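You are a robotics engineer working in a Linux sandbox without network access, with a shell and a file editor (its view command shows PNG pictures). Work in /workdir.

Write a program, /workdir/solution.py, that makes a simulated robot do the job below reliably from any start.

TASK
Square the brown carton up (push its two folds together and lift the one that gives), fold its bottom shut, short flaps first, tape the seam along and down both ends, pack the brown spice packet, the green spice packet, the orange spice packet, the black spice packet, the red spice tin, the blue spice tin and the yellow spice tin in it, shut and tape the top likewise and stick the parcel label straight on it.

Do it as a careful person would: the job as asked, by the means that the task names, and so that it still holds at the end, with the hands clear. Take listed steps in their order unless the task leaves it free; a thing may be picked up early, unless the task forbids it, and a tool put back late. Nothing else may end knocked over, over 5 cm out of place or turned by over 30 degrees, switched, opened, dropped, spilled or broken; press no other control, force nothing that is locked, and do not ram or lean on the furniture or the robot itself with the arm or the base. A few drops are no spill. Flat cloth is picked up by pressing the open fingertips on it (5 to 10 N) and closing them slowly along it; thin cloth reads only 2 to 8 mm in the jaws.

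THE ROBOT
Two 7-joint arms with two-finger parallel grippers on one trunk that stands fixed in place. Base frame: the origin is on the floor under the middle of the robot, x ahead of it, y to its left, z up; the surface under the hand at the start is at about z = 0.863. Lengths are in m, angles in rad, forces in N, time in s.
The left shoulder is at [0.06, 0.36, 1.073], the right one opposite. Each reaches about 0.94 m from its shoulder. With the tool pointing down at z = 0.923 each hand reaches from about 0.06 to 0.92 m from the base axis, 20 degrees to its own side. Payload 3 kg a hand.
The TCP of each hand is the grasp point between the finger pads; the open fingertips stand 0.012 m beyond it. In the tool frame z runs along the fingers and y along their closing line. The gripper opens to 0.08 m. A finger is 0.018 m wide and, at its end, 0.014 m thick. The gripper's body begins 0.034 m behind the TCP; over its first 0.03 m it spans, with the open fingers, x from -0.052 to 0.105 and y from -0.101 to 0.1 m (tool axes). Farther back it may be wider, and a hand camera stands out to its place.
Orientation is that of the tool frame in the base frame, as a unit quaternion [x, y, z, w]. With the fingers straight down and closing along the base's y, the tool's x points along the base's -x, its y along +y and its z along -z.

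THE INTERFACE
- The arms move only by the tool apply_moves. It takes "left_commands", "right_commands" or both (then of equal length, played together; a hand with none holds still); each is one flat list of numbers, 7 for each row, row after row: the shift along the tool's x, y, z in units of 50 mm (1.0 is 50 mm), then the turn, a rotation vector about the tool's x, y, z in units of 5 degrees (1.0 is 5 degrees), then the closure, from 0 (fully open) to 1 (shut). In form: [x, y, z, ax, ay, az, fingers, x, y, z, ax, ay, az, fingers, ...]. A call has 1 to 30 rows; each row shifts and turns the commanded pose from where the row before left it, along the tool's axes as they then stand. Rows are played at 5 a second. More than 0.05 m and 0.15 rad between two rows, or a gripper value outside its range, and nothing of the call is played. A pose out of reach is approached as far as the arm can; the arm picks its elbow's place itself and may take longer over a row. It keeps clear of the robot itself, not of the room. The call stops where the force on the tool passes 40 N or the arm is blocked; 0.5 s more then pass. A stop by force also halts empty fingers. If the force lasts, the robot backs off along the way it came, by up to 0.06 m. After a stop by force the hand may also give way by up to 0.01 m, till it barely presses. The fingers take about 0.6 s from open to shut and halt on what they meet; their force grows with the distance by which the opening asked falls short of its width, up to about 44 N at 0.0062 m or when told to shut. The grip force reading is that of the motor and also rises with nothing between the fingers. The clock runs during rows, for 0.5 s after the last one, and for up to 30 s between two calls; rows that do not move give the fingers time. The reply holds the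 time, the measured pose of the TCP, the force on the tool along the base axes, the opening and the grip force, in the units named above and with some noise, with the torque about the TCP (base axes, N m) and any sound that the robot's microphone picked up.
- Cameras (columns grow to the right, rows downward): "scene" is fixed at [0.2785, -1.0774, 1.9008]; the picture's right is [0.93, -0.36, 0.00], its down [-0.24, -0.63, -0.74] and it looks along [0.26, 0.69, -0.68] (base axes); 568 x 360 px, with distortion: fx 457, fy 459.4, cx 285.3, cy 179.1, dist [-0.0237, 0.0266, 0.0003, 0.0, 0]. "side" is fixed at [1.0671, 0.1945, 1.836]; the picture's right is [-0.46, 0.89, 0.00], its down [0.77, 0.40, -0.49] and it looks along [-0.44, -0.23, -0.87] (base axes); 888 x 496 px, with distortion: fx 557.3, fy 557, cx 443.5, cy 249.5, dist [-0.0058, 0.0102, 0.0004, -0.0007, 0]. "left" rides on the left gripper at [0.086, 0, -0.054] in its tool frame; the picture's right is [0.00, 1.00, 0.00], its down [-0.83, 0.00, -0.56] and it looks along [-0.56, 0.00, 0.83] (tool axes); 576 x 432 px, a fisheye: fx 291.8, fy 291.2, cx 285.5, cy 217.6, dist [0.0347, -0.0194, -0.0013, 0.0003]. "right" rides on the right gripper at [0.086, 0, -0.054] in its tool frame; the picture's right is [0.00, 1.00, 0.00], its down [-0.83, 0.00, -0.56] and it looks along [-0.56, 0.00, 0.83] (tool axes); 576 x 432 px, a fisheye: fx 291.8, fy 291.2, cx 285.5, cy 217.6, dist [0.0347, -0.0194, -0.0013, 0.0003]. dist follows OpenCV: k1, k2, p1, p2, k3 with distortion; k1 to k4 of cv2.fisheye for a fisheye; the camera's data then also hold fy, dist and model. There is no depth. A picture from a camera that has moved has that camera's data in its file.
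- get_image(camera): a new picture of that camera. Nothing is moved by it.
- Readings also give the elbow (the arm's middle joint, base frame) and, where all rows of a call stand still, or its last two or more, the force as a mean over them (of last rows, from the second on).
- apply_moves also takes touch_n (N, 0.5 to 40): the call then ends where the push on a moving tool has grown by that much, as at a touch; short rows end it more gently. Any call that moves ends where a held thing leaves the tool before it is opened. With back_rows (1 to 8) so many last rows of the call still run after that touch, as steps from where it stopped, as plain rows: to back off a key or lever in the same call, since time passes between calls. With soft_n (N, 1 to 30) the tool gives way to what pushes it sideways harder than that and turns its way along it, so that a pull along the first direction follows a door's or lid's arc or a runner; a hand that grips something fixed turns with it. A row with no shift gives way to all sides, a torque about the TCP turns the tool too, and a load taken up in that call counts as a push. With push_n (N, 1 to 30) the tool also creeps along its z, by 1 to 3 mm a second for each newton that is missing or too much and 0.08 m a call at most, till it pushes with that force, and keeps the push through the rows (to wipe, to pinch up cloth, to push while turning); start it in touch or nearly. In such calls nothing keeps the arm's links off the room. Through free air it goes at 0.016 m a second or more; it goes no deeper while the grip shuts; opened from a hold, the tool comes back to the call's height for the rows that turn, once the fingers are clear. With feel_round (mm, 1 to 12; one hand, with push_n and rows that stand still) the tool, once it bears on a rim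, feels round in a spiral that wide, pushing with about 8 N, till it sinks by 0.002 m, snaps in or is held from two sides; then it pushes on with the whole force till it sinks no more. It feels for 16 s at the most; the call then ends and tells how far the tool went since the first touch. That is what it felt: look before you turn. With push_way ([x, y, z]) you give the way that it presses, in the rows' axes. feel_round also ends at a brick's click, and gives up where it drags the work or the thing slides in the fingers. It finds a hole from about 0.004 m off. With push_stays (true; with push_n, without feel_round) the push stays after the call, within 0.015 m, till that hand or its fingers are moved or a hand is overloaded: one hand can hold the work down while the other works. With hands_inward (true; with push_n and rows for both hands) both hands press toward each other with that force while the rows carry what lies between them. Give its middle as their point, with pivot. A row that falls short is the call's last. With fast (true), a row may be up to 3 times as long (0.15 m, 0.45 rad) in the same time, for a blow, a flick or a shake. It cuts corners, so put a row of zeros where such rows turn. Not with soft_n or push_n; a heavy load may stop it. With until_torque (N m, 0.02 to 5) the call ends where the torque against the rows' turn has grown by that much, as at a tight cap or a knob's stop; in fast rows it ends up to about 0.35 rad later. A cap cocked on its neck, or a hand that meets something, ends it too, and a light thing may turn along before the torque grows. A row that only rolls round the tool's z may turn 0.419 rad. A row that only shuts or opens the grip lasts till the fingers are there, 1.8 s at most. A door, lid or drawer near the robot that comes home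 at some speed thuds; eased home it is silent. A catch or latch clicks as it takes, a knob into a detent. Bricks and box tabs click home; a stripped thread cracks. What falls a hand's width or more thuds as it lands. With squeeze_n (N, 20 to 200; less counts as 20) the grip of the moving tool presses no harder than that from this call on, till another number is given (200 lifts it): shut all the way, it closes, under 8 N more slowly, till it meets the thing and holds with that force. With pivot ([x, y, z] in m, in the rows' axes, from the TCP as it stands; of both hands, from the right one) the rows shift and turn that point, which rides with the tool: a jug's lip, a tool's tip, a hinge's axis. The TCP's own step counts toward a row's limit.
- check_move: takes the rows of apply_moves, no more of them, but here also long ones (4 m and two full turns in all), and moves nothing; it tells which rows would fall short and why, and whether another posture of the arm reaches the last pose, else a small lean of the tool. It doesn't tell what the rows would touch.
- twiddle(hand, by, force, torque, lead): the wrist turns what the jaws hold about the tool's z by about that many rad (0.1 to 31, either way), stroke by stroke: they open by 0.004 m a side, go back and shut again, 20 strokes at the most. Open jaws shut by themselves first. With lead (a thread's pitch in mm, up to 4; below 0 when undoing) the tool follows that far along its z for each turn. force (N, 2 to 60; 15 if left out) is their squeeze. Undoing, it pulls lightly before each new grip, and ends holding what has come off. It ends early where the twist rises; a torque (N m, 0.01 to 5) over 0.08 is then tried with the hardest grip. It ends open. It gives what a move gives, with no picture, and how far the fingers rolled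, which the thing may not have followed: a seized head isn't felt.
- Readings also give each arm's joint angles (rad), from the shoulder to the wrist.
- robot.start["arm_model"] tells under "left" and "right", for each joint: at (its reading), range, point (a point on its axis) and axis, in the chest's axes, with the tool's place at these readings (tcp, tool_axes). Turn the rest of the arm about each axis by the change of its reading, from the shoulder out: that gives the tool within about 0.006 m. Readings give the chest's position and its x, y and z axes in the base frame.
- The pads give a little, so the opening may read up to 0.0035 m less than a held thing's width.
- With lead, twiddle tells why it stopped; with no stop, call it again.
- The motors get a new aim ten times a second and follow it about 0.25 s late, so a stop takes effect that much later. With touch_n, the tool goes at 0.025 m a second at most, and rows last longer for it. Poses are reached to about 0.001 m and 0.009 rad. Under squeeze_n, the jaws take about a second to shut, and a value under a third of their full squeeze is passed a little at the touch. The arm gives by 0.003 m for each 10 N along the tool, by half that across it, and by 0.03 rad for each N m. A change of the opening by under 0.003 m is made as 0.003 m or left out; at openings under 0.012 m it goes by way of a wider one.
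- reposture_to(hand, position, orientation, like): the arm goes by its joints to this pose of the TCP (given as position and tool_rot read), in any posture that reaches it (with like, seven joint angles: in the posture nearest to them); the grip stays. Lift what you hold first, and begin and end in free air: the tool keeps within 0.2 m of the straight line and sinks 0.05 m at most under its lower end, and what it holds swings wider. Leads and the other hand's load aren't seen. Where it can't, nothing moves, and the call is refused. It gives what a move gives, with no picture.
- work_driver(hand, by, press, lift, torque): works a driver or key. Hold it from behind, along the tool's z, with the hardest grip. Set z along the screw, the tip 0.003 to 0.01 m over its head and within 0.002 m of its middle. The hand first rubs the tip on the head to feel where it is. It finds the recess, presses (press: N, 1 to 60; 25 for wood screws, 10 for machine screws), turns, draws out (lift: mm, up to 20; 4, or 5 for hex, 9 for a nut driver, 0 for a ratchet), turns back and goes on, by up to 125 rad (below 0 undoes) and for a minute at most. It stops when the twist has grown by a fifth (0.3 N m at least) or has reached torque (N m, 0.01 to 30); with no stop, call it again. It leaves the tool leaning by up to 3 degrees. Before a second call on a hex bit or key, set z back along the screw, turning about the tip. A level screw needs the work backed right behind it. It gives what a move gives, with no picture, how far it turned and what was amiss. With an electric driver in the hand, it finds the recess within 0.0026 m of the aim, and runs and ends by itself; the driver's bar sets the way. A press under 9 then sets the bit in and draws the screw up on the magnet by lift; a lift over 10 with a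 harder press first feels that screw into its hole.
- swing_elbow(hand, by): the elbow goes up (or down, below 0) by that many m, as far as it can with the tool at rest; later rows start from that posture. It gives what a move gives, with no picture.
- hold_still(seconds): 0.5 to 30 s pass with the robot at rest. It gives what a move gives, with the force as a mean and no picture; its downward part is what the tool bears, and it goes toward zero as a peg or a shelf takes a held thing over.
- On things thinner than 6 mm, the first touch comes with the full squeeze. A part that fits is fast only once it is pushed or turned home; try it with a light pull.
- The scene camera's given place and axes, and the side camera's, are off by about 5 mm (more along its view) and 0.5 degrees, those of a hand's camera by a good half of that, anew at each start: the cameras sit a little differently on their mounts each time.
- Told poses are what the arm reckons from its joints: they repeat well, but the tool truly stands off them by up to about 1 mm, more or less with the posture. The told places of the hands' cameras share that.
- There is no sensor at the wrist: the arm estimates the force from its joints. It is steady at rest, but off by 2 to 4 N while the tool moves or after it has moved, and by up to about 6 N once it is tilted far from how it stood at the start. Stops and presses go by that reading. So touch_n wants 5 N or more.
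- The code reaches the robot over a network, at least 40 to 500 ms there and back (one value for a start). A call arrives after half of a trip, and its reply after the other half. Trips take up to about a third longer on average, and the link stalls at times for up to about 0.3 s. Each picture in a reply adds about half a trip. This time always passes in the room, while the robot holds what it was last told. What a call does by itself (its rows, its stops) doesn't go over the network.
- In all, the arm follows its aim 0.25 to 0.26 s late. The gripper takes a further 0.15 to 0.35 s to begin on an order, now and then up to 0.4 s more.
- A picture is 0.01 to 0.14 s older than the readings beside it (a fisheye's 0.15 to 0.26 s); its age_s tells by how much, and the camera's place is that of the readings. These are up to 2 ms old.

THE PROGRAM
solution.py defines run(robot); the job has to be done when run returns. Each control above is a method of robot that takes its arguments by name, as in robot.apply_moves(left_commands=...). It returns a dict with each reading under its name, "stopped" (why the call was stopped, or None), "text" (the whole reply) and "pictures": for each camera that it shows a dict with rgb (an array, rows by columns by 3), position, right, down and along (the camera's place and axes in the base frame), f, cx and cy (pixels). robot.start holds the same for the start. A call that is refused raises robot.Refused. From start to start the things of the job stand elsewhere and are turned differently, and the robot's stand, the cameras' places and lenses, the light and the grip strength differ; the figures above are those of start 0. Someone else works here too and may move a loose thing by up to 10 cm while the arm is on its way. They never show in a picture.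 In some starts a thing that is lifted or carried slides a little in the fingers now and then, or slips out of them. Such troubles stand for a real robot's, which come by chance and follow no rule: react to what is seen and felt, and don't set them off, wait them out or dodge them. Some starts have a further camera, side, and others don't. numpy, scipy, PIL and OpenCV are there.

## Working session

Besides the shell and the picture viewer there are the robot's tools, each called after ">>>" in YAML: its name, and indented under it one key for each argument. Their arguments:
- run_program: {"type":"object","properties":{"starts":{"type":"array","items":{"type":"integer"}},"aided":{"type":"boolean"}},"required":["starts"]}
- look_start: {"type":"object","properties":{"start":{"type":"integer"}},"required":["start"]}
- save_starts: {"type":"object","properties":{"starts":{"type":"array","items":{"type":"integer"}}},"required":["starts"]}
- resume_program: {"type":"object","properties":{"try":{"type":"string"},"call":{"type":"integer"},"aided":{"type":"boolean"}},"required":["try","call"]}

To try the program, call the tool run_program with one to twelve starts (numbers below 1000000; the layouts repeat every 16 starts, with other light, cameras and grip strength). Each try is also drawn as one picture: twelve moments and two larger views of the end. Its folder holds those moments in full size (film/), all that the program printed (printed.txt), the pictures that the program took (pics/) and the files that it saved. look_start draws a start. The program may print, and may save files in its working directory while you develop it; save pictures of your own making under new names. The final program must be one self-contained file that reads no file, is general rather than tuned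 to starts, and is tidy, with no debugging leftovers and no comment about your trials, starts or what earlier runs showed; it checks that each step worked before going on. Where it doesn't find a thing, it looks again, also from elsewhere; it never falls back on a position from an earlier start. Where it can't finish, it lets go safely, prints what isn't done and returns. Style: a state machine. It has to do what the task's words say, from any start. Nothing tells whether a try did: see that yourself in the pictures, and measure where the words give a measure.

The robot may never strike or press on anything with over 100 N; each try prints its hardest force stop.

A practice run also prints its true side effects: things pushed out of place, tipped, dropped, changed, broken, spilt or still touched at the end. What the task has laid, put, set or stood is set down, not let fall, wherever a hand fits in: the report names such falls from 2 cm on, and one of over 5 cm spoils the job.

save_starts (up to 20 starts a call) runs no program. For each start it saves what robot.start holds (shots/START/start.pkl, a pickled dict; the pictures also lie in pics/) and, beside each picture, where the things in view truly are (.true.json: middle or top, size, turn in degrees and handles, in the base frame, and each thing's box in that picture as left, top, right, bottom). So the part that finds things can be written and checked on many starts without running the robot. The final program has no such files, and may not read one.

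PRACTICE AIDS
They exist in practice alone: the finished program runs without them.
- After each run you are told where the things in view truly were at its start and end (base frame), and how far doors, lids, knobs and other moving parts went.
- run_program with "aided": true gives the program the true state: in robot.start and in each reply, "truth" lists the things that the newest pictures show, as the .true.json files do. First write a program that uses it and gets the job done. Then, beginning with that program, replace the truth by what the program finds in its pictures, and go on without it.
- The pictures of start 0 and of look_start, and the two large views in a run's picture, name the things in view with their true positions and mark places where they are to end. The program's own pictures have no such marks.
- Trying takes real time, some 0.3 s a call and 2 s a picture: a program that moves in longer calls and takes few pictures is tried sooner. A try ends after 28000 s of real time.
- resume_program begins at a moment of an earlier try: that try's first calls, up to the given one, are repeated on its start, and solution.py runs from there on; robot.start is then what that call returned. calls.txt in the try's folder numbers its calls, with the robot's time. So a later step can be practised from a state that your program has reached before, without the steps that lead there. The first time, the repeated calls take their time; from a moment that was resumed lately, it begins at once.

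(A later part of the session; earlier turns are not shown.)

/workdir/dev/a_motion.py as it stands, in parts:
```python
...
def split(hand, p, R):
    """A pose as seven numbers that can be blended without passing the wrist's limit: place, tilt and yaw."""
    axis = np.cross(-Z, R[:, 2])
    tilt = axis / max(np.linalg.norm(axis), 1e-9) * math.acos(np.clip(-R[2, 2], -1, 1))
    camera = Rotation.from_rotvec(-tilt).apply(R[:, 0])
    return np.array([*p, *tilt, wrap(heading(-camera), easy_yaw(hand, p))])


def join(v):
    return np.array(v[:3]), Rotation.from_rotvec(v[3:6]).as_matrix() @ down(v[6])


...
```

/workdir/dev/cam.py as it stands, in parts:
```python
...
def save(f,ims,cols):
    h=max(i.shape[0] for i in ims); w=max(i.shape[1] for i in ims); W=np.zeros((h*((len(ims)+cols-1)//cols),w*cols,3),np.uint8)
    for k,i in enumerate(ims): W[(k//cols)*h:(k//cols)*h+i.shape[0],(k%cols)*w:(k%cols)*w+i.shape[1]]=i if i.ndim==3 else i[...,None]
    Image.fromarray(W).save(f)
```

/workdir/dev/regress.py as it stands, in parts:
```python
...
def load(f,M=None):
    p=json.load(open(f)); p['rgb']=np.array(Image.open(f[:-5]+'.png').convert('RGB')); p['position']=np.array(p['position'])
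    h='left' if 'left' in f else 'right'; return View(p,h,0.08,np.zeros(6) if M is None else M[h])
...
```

View /workdir/v/m.png

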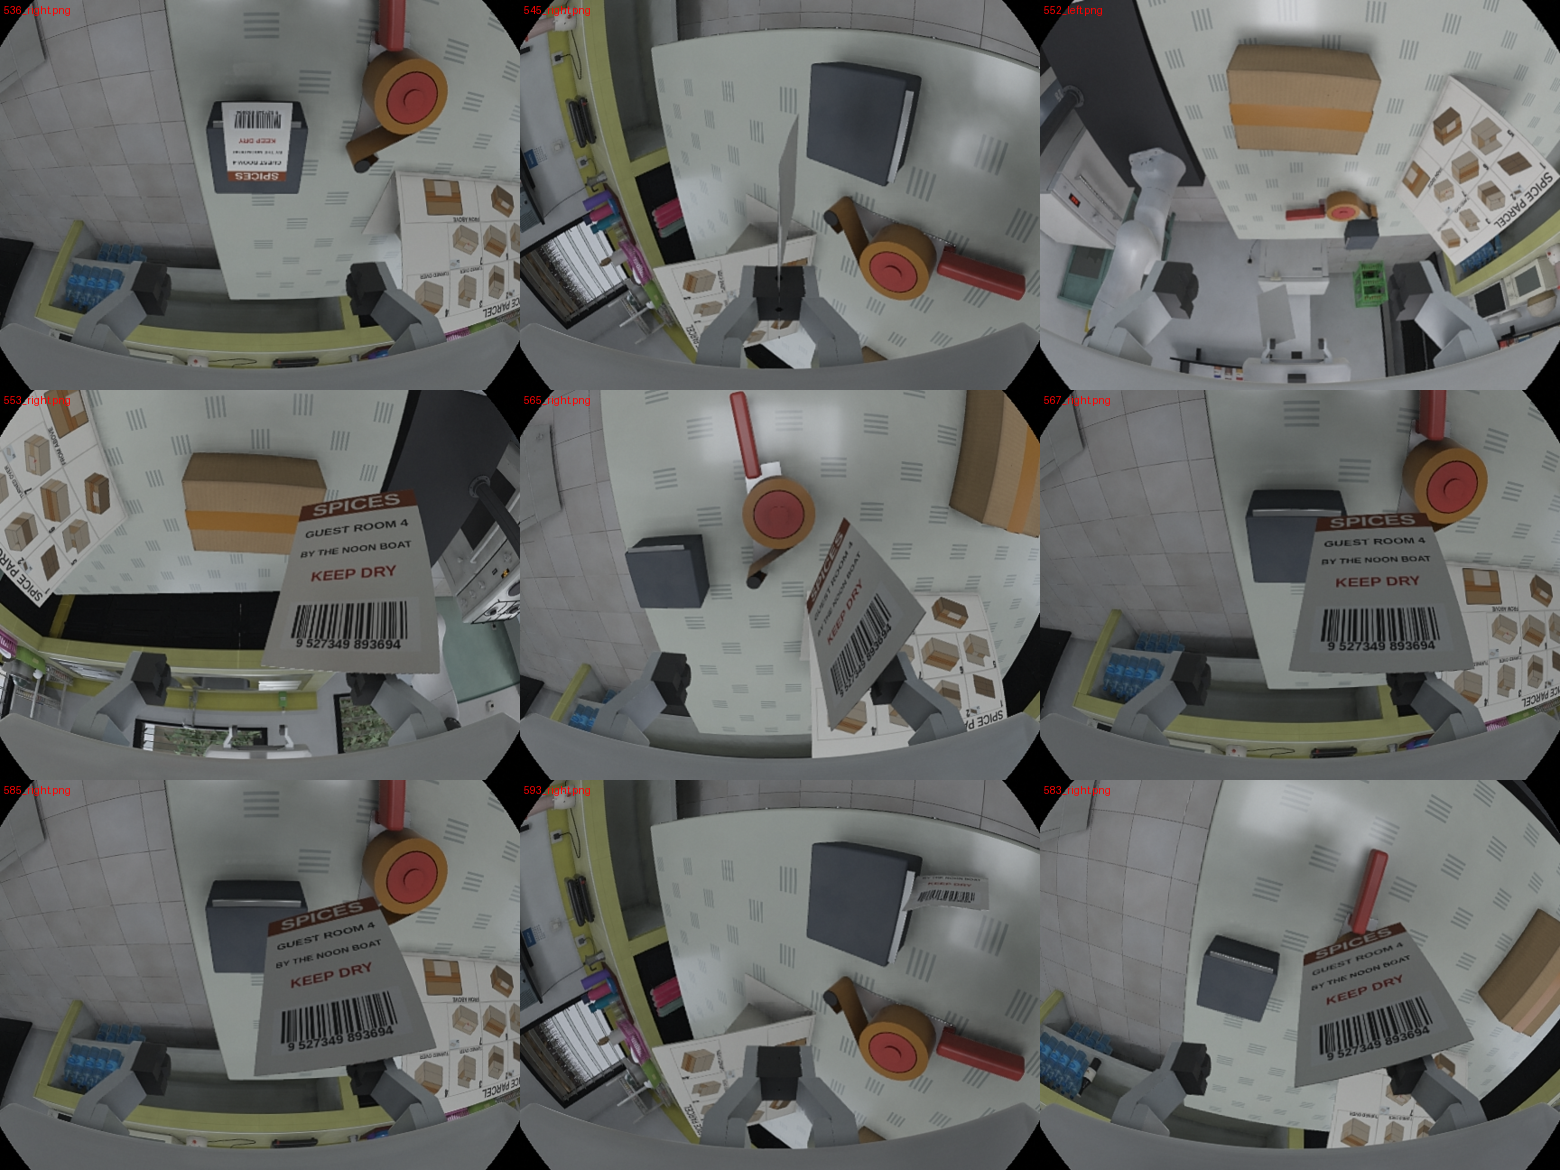

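```bash
cd /workdir && cat > /tmp/lab.py <<'E'
import glob,json,numpy as np,cv2,sys
from PIL import Image
ims=[]
for d in sorted(glob.glob('runs/125_start*')+glob.glob('runs/116_start*')):
    for f in sorted(glob.glob(d+'/pics/*_right.json')):
        p=json.load(open(f)); 
        if p['position'][1]<-0.5 and abs(p['right'][2])>0.5:
            im=np.array(Image.open(f[:-5]+'.png').convert('RGB'))[40:400,190:390].copy()
            cv2.putText(im,d[-3:],(5,20),0,0.7,(255,0,0),2); ims.append(im); break
while len(ims)%8: ims.append(ims[0]*0)
Image.fromarray(np.vstack([np.hstack(ims[i:i+8]) for i in range(0,len(ims),8)])).save('v/m.png')
E
python3 /tmp/lab.py; python3 - <<'E'
import json
print(json.load(open('/workdir/runs/125_start114/pics/545_right.json')))
E
```

```text
{'position': [0.6641, -0.677, 1.1883], 'right': [-0.7554, -0.0096, -0.6552], 'down': [-0.3794, 0.8217, 0.4254], 'along': [0.5343, 0.5699, -0.6243], 'f': 291.8, 'cx': 285.5, 'cy': 217.6, 'fy': 291.2, 'dist': [0.0347, -0.0194, -0.0013, 0.0003], 'model': 'fisheye', 'age_s': 0.241}
```

View /workdir/v/m.png

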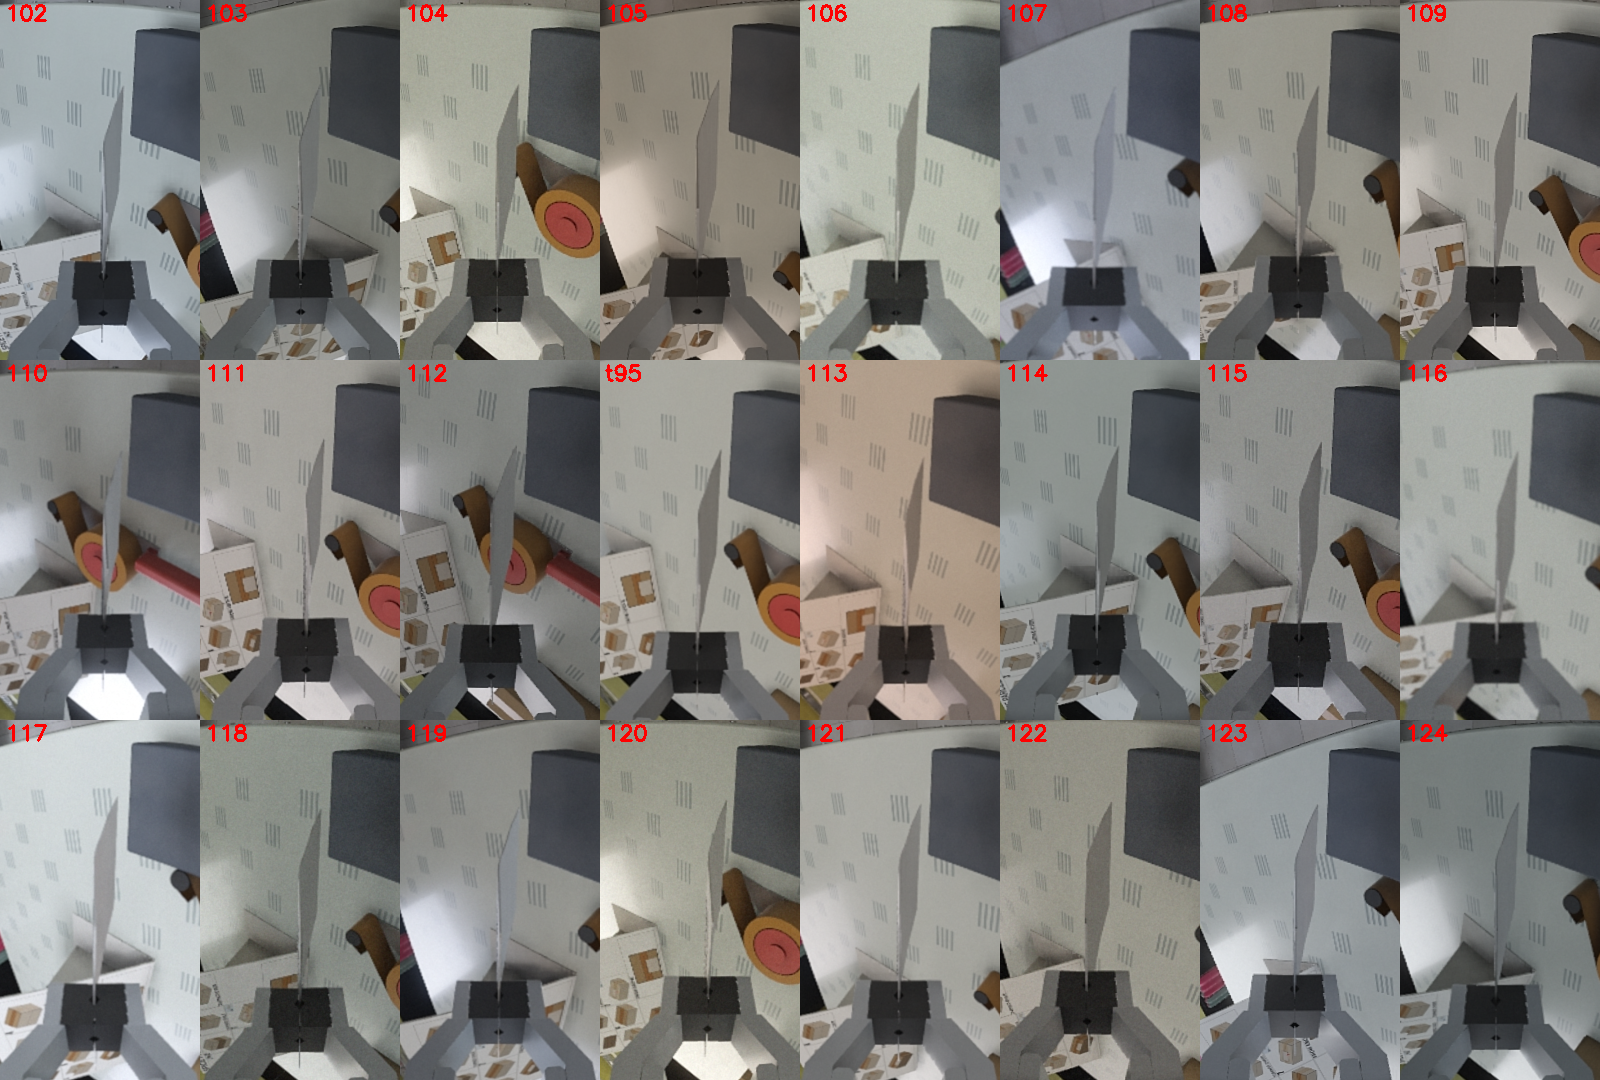

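```bash
cd /workdir && cat dev/state110.py; python3 - <<'E'
import glob
d='/workdir/runs/125_start114'
calls=[l.split() for l in open(d+'/calls.txt')]
gi=[c for c in calls if c[-1]=='get_image']
pics=sorted((int(f.split('/')[-1].split('_')[0]),f.split('/')[-1]) for f in glob.glob(d+'/pics/*.png'))
pics=[p for p in pics if p[0]>0]
print(len(gi),len(pics))
for c,p in zip(gi[::-1],pics[::-1]):
    if 528<p[0]<562: print(c,p)
print(*[' '.join(c) for c in calls[478:500]],sep='\n')
E
sed -n 100,223p dev/a_motion.py
```

```text
exec(open('/workdir/dev/fv.py').read())
import sys
run=sys.argv[1]; d=run_dir(run)
fs=[f.split('/')[-1][:-5] for f in sorted(glob.glob(d+'/pics/*.json')) if '/000_' not in f][:6]
vs=fviews(run,fs); M=find_mounts(vs)
job=Job.__new__(Job); job.room=room=Room(); job.lifted=set(); room.corner=table_corner(vs); job.find(vs,FIXED)
print('def restored(robot):\n    job=Job(robot); room=job.room')
print('    room.corner=%r'%(tuple(map(float,room.corner)),))
print('    room.at={k:np.array(v) for k,v in %r.items()}; room.form={k:k for k in room.at}'%{k:np.round(v,4).tolist() for k,v in room.at.items()})
print('    job.mounts={k:np.array(v) for k,v in %r.items()}'%{k:np.round(v,5).tolist() for k,v in M.items()})
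print('    job.gun_home=room.at["gun"]\n    return job')
214 214
['508', '1310.0', 's', 'get_image'] (560, '560_right.png')
['507', '1309.4', 's', 'get_image'] (559, '559_left.png')
['501', '1300.5', 's', 'get_image'] (553, '553_right.png')
['500', '1300.0', 's', 'get_image'] (552, '552_left.png')
['493', '1277.6', 's', 'get_image'] (545, '545_right.png')
['485', '1255.3', 's', 'get_image'] (536, '536_right.png')
['483', '1250.2', 's', 'get_image'] (534, '534_right.png')
['482', '1249.6', 's', 'get_image'] (533, '533_left.png')
['480', '1224.5', 's', 'get_image'] (531, '531_right.png')
['478', '1221.3', 's', 'get_image'] (529, '529_right.png')
479 1224.2 s apply_moves
480 1224.5 s get_image
481 1249.2 s apply_moves
482 1249.6 s get_image
483 1250.2 s get_image
484 1255.0 s apply_moves
485 1255.3 s get_image
486 1261.6 s apply_moves
487 1262.8 s apply_moves
488 1265.9 s apply_moves
489 1268.5 s apply_moves
490 1270.8 s apply_moves
491 1274.2 s apply_moves
492 1277.2 s apply_moves
493 1277.6 s get_image
494 1283.4 s apply_moves
495 1284.7 s apply_moves
496 1290.9 s apply_moves
497 1292.8 s apply_moves
498 1296.6 s apply_moves
499 1299.7 s apply_moves
500 1300.0 s get_image

class Arms:
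    """Plays paths on one or both hands and keeps track of what they were last told.

    A path is a list of steps (position, axes, opening); what is None or left out stays as it is."""

    def __init__(self, robot):
        self.robot, self.last = robot, robot.start
        self.told_opening = {h: min(self.opening(h), 0.08) for h in HANDS}
        self.aim = {h: self.pose(h) for h in HANDS}
        self.heard, self.loaded = "", ()

    def pose(self, hand):
        return np.array(self.last[hand + "_position"], float), Rotation.from_quat(self.last[hand + "_tool_rot"]).as_matrix()

    def force(self, hand):
        return np.array(self.last[hand + "_ft_force"], float)

    def opening(self, hand):
        return self.last[hand + "_opening"]

    def filled(self, hand, path):
        steps = [(*self.aim[hand], self.told_opening[hand])]
        for step in path:
            steps.append(tuple(old if new is None else new for old, new in itertools.zip_longest(steps[-1], step)))
        return [(np.asarray(p, float), R, opening) for p, R, opening in steps]

    def move(self, speed=0.15, spin=0.65, **options):
        """Plays the paths given as left= and right=. Tells whether a touch that was asked for ended them."""
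        paths = {h: self.filled(h, options.pop(h)) for h in HANDS if h in options}
        rows = {h: [] for h in paths}
        for legs in zip(*(zip(path, path[1:]) for path in paths.values())):
            n = max(1, math.ceil(5 * max(duration(a, b, speed, spin) for a, b in legs) - 1e-6))
            for h, ((p, R, _), (q, Q, opening)) in zip(paths, legs):
                step = Rotation.from_matrix(R.T @ Q).as_rotvec() / n
                for _ in range(n):
                    rows[h].append([*(R.T @ (q - p) / n / 0.05), *np.degrees(step) / 5, np.clip(1 - opening / 0.08, 0, 1)])
                    R = R @ Rotation.from_rotvec(step).as_matrix()
        for i in range(0, len(rows[next(iter(rows))]), 30):
            self.last = self.robot.apply_moves(**{h + "_commands": np.ravel(rows[h][i:i + 30]).tolist() for h in rows}, **options)
            self.heard += " ".join(line for line in self.last["text"].splitlines() if "heard" in line)
            if self.last["stopped"]:
                break
        stopped = self.last["stopped"]
        short = "push_n" not in options and any(np.linalg.norm(self.pose(h)[0] - path[-1][0]) > 0.02 for h, path in paths.items())
        for h, path in paths.items():
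            self.aim[h] = self.pose(h) if stopped or short or "push_n" in options else path[-1][:2]
            self.told_opening[h] = path[-1][2]
        if stopped and "as much as was asked" in stopped:
            return True
        if stopped and "left the tool" in stopped:
            self.loaded = tuple(h for h in self.loaded if f"({h} hand)" not in stopped)
            raise Slipped("the held thing has slipped out")
        if stopped or short:
            raise Trouble(stopped or "a pose was out of reach")
        return False

    def wait(self, seconds):
        self.last = self.robot.hold_still(seconds=seconds)

    def sweep(self, poses, keys, speed=0.15, spin=0.65, **options):
        """Moves through `keys`; `poses` turns the numbers of a key, or any blend of two, into a step for each hand."""
        keys = np.array(keys, float).reshape(len(keys), -1)
        steps = [poses(*keys[0])]
        for a, b in zip(keys, keys[1:]):
            fine = [poses(*key) for key in np.linspace(a, b, 9)]
            seconds = 8 * max(duration(u[h], v[h], speed, spin) for u, v in zip(fine, fine[1:]) for h in u)
            steps += [poses(*key) for key in np.linspace(a, b, max(1, math.ceil(seconds * 5.05)) + 1)[1:]]
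        return self.move(speed, spin, **{h: [step[h] for step in steps] for h in steps[0]}, **options)

    def travel(self, speed=0.22, spin=0.72, **paths):
        """Like move, for free air: turns each hand the way round that its wrist allows, and lets it settle."""
        keys = np.hstack([[[*split(h, p, R), opening] for p, R, opening in self.filled(h, [*path, (), ()])] for h, path in paths.items()])
        self.sweep(lambda *v: {h: (*join(v[8 * i:8 * i + 7]), v[8 * i + 7]) for i, h in enumerate(paths)}, keys, speed, spin)

    def press_down(self, hand, newtons):
        """Keeps up that push until the hand is next moved. The arm gives, so its aim then lies below where it stands."""
        self.move(**{hand: [()] * 10}, push_n=newtons, push_way=(self.aim[hand][1].T @ -Z).tolist(), push_stays=True)
        p, R = self.pose(hand)
        self.aim[hand] = p - 0.00092 * newtons * Z, R

    def raise_elbow(self, hand):
        """An elbow that has sagged gets in the other arm's way, winds the shoulder up and makes the wrist's housing dip."""
        p, R = self.pose(hand)
        sideways = unit(np.cross(p - 0.21 * R[:, 2] - SHOULDER[hand], Z))
        if abs((self.last[hand + "_elbow"] - SHOULDER[hand]) @ sideways) > 0.03:
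            self.last = self.robot.swing_elbow(hand=hand, by=0.15)

    def reposture(self, hand, p, R):
        """Goes to that pose by the joints, into the usual posture with the elbow on top."""
        swing, roll = SIDE[hand] * np.radians([-heading(p - 0.21 * R[:, 2] - SHOULDER[hand]), split(hand, p, R)[6] - easy_yaw(hand, p)])
        like = [swing, -0.3, 0, 2, 0, 1.3, roll - 0.785]
        with contextlib.suppress(self.robot.Refused):
            self.last = self.robot.reposture_to(hand=hand, position=p.tolist(), orientation=Rotation.from_matrix(R).as_quat().tolist(),
                                                like=np.round(like, 3).tolist())
            self.aim[hand] = self.pose(hand)

    def unwind(self, hand):
        """High over the table: sets the elbow back on top where the joints of the upper arm have wound up."""
        if abs(self.last[hand + "_joint angles"][2]) > 0.4 and self.aim[hand][0][2] > TABLE + 0.27:
            self.reposture(hand, *self.aim[hand])

    def at_joint_end(self, hand):
        return abs(np.transpose(self.robot.start["arm_model"][hand]["range"]) - self.last[hand + "_joint angles"]).min() < 0.06

    def trim(self, *hands):
        """In free air: takes out whatever lies between where the hands were told to be and where they are."""
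        goals = {h: [self.aim[h]] * 2 for h in hands}
        self.aim.update({h: self.pose(h) for h in hands})
        self.move(**goals)

    def shut(self, *hands, newtons=200):
        self.move(**{h: [(None, None, 0.0)] * 5 for h in hands}, squeeze_n=newtons)

    def check_grip(self, hand, least):
        if self.opening(hand) < least:
            self.loaded = ()
            raise Slipped("there is nothing in the fingers")

    def lower(self):
        """Lowers the load until it stands on something."""
        depth = min(self.aim[h][0][2] for h in self.loaded) - TABLE - 0.02
        self.move(**{h: [(self.aim[h][0] - depth * Z,)] for h in self.loaded}, touch_n=6)
        self.loaded = ()
```

```bash
cd /workdir; ls; cmp solution.py final_v5.py && echo same; wc solution.py
```

```text
__pycache__
dev
dev_bak_097
dev_bak_107
dev_bak_115
dev_bak_125
final_v1.py
final_v2.py
final_v3.py
final_v4.py
final_v5.py
pics
runs
shots
solution.py
start0
v
same
  1874  13131 103783 solution.py
```

```bash
cd /workdir; cat dev/beside.py; cat dev/sheet.py; ls -d */125_start* 125_start* 2>/dev/null
```

```text
"beside.py RUN: lists the pictures with camera positions"
import sys,glob,json
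d=glob.glob('/workdir/runs/%s*'%sys.argv[1])[0]
for f in sorted(glob.glob(d+'/pics/*.json')):
    if 'true' in f: continue
    p=json.load(open(f))['position']
    if abs(p[0]-0.53)<0.02 and abs(abs(p[1])-0.31)<0.02 and abs(p[2]-1.33)<0.02: print(f.split('/')[-1][:-5],end=' ')
print()
"sheet.py RUN cols width name... -> v/m.png"
import sys,glob,os
from PIL import Image, ImageDraw
d=glob.glob('/workdir/runs/%s*'%sys.argv[1])[0]; cols,w=int(sys.argv[2]),int(sys.argv[3])
files=[glob.glob('%s/pics/%s*.png'%(d,n))[0] if not os.path.exists(n) else n for n in sys.argv[4:]]
ims=[Image.open(f).convert('RGB') for f in files]; h=int(w*0.75)
S=Image.new('RGB',(w*cols,h*((len(ims)+cols-1)//cols)))
for i,(f,im) in enumerate(zip(files,ims)):
    im=im.resize((w,int(w*im.height/im.width))); ImageDraw.Draw(im).text((4,4),os.path.basename(f),fill=(255,0,0)); S.paste(im,(i%cols*w,i//cols*h))
S.save('/workdir/v/m.png')
runs/125_start113
runs/125_start114
runs/125_start115
runs/125_start116
runs/125_start117
runs/125_start118
runs/125_start119
runs/125_start120
runs/125_start121
runs/125_start122
runs/125_start123
runs/125_start124
```

```bash
cd /workdir; python3 dev/beside.py 125_start115; python3 dev/beside.py 125_start124; python3 dev/sheet.py 125_start115 2 576 417_left 418_right 427_left 428_right; cp v/m.png v/m115.png; python3 dev/sheet.py 125_start124 2 576 382_left 383_right 392_left 393_right; cp v/m.png v/m124.png
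```

```text
056_left 057_right 069_left 070_right 072_left 073_right 081_left 082_right 084_left 085_right 102_left 103_right 105_left 106_right 119_left 120_right 130_left 131_right 151_left 153_right 212_left 213_right 222_left 223_right 238_right 260_right 271_right 292_right 302_right 317_right 327_right 346_right 367_right 378_right 398_right 407_right 417_left 418_right 427_left 428_right 446_left 447_right 509_left 510_right 523_left 524_right 
027_left 028_right 031_left 032_right 041_left 042_right 044_left 045_right 063_left 064_right 067_left 068_right 083_left 084_right 094_left 095_right 115_left 116_right 178_left 179_right 189_left 190_right 203_right 226_right 235_right 256_right 267_right 282_right 291_right 311_right 332_right 342_right 362_right 372_right 382_left 383_right 392_left 393_right 411_left 412_right 474_left 475_right 488_left 489_right 
```

View /workdir/v/m115.png

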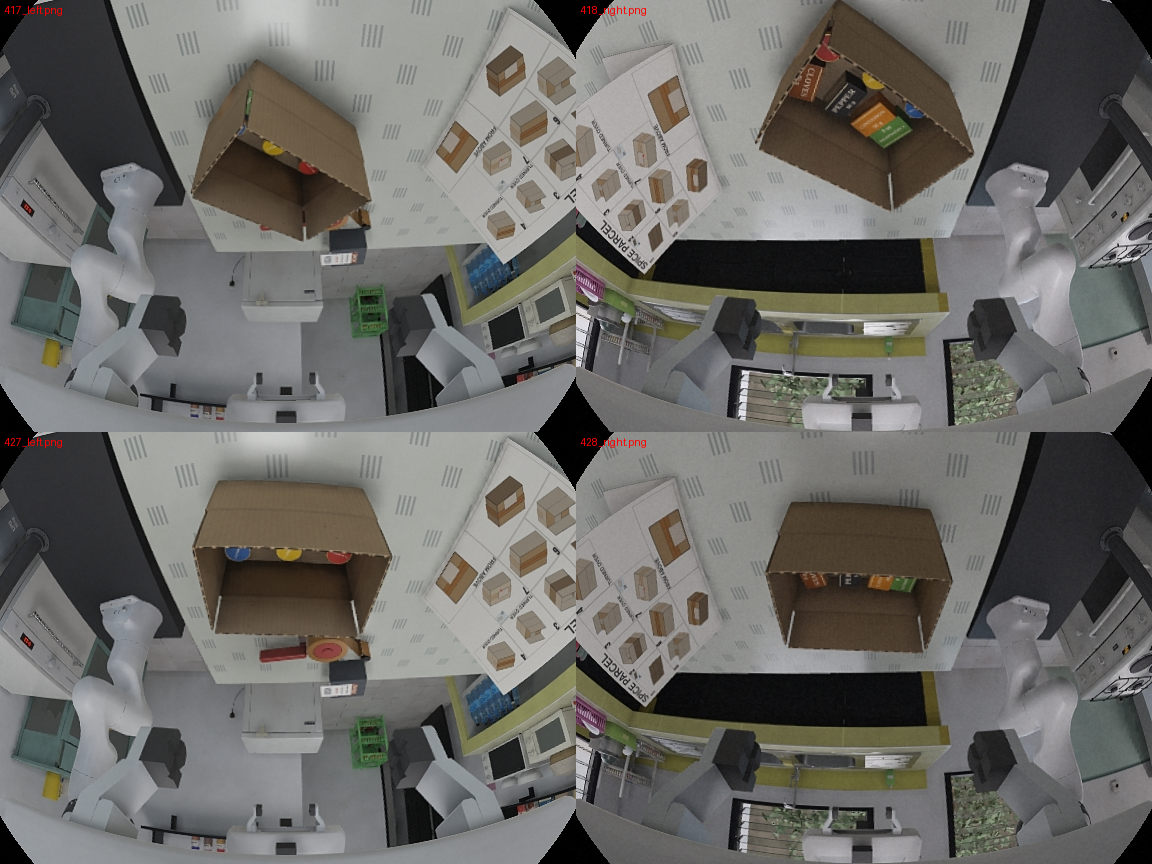

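View /workdir/v/m124.png

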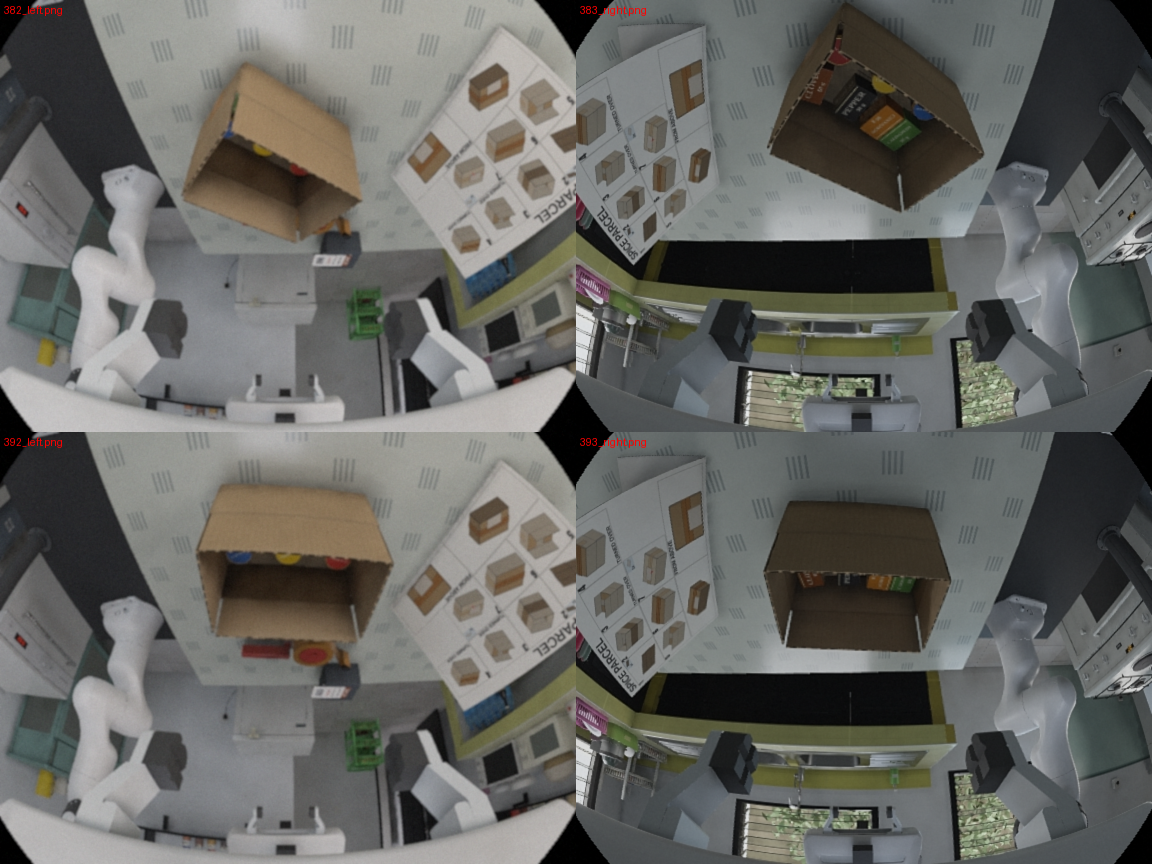

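```bash
cd /workdir; grep -n "label\|LABEL\|laying" dev/[a-y]_*.py | head -80
```

```text
dev/a_motion.py:1:"""Squares a flat carton up, shuts and tapes its bottom, packs the spices, shuts and tapes its top and labels it.
dev/a_motion.py:8:              place -> fold -> tape -> label -> smooth -> tidy -> done      (the top)
dev/b_sight.py:38:    "label": [("pale", block(-0.038, 0.057, -0.038, 0.038, 0.105, 0.105))],
dev/c_room.py:93:    """The tape gun's pose in the middle of the free space between the carton and the label's feeder."""
dev/d_job.py:111:        "fold the top shut", "tape the top", "stick the label on straight", "see that the tape gun is in its place")
dev/d_job.py:570:        return "flip" if self.side == "bottom" else "label"
dev/d_job.py:644:        """Shifts the gun by its top, with the hand's body high enough to pass over the label's feeder."""
dev/d_job.py:922:    # ------------------------------------------------------------ the label
dev/d_job.py:924:    def label(self):
dev/d_job.py:925:        """Peels the label off by its overhanging end, and lays it lengthwise on the top, far end first."""
dev/d_job.py:943:        with contextlib.suppress(Slipped):  # The label is too thin for the jaws to tell.
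dev/d_job.py:948:            raise Trouble("the label has stayed on its feeder")
dev/d_job.py:951:        def laying(back, up, pitch):
dev/d_job.py:954:        arms.travel(right=[laying(0.059, 0.15, 45)["right"]], speed=0.15)
dev/d_job.py:956:        arms.sweep(laying, [(0.059, 0.15, 45), (0.059, 0.083, 45), (0.078, 0.06, 45), (0.087, 0.042, 45),
dev/d_job.py:959:        arms.sweep(laying, [(0.092, 0.024, 50), (0.12, 0.03, 50), (0.13, 0.08, 60)], speed=0.03)
dev/d_job.py:960:        self.find_label()
dev/d_job.py:963:    def find_label(self):
dev/d_job.py:965:        pose, score = refine(self.views, SHAPES["label"], np.array([*self.box.at(0.005, -0.04, 0)[:2], self.box.pose[2]]), 0.02)
dev/d_job.py:967:            raise Trouble("the label is not on the carton")
dev/d_job.py:971:        """Presses the label down from end to end, and sees that it lies straight."""
dev/d_job.py:979:        if abs(self.find_label()[2] - self.box.pose[2]) < 8:
dev/d_job.py:980:            self.done.add("stick the label on straight")
```

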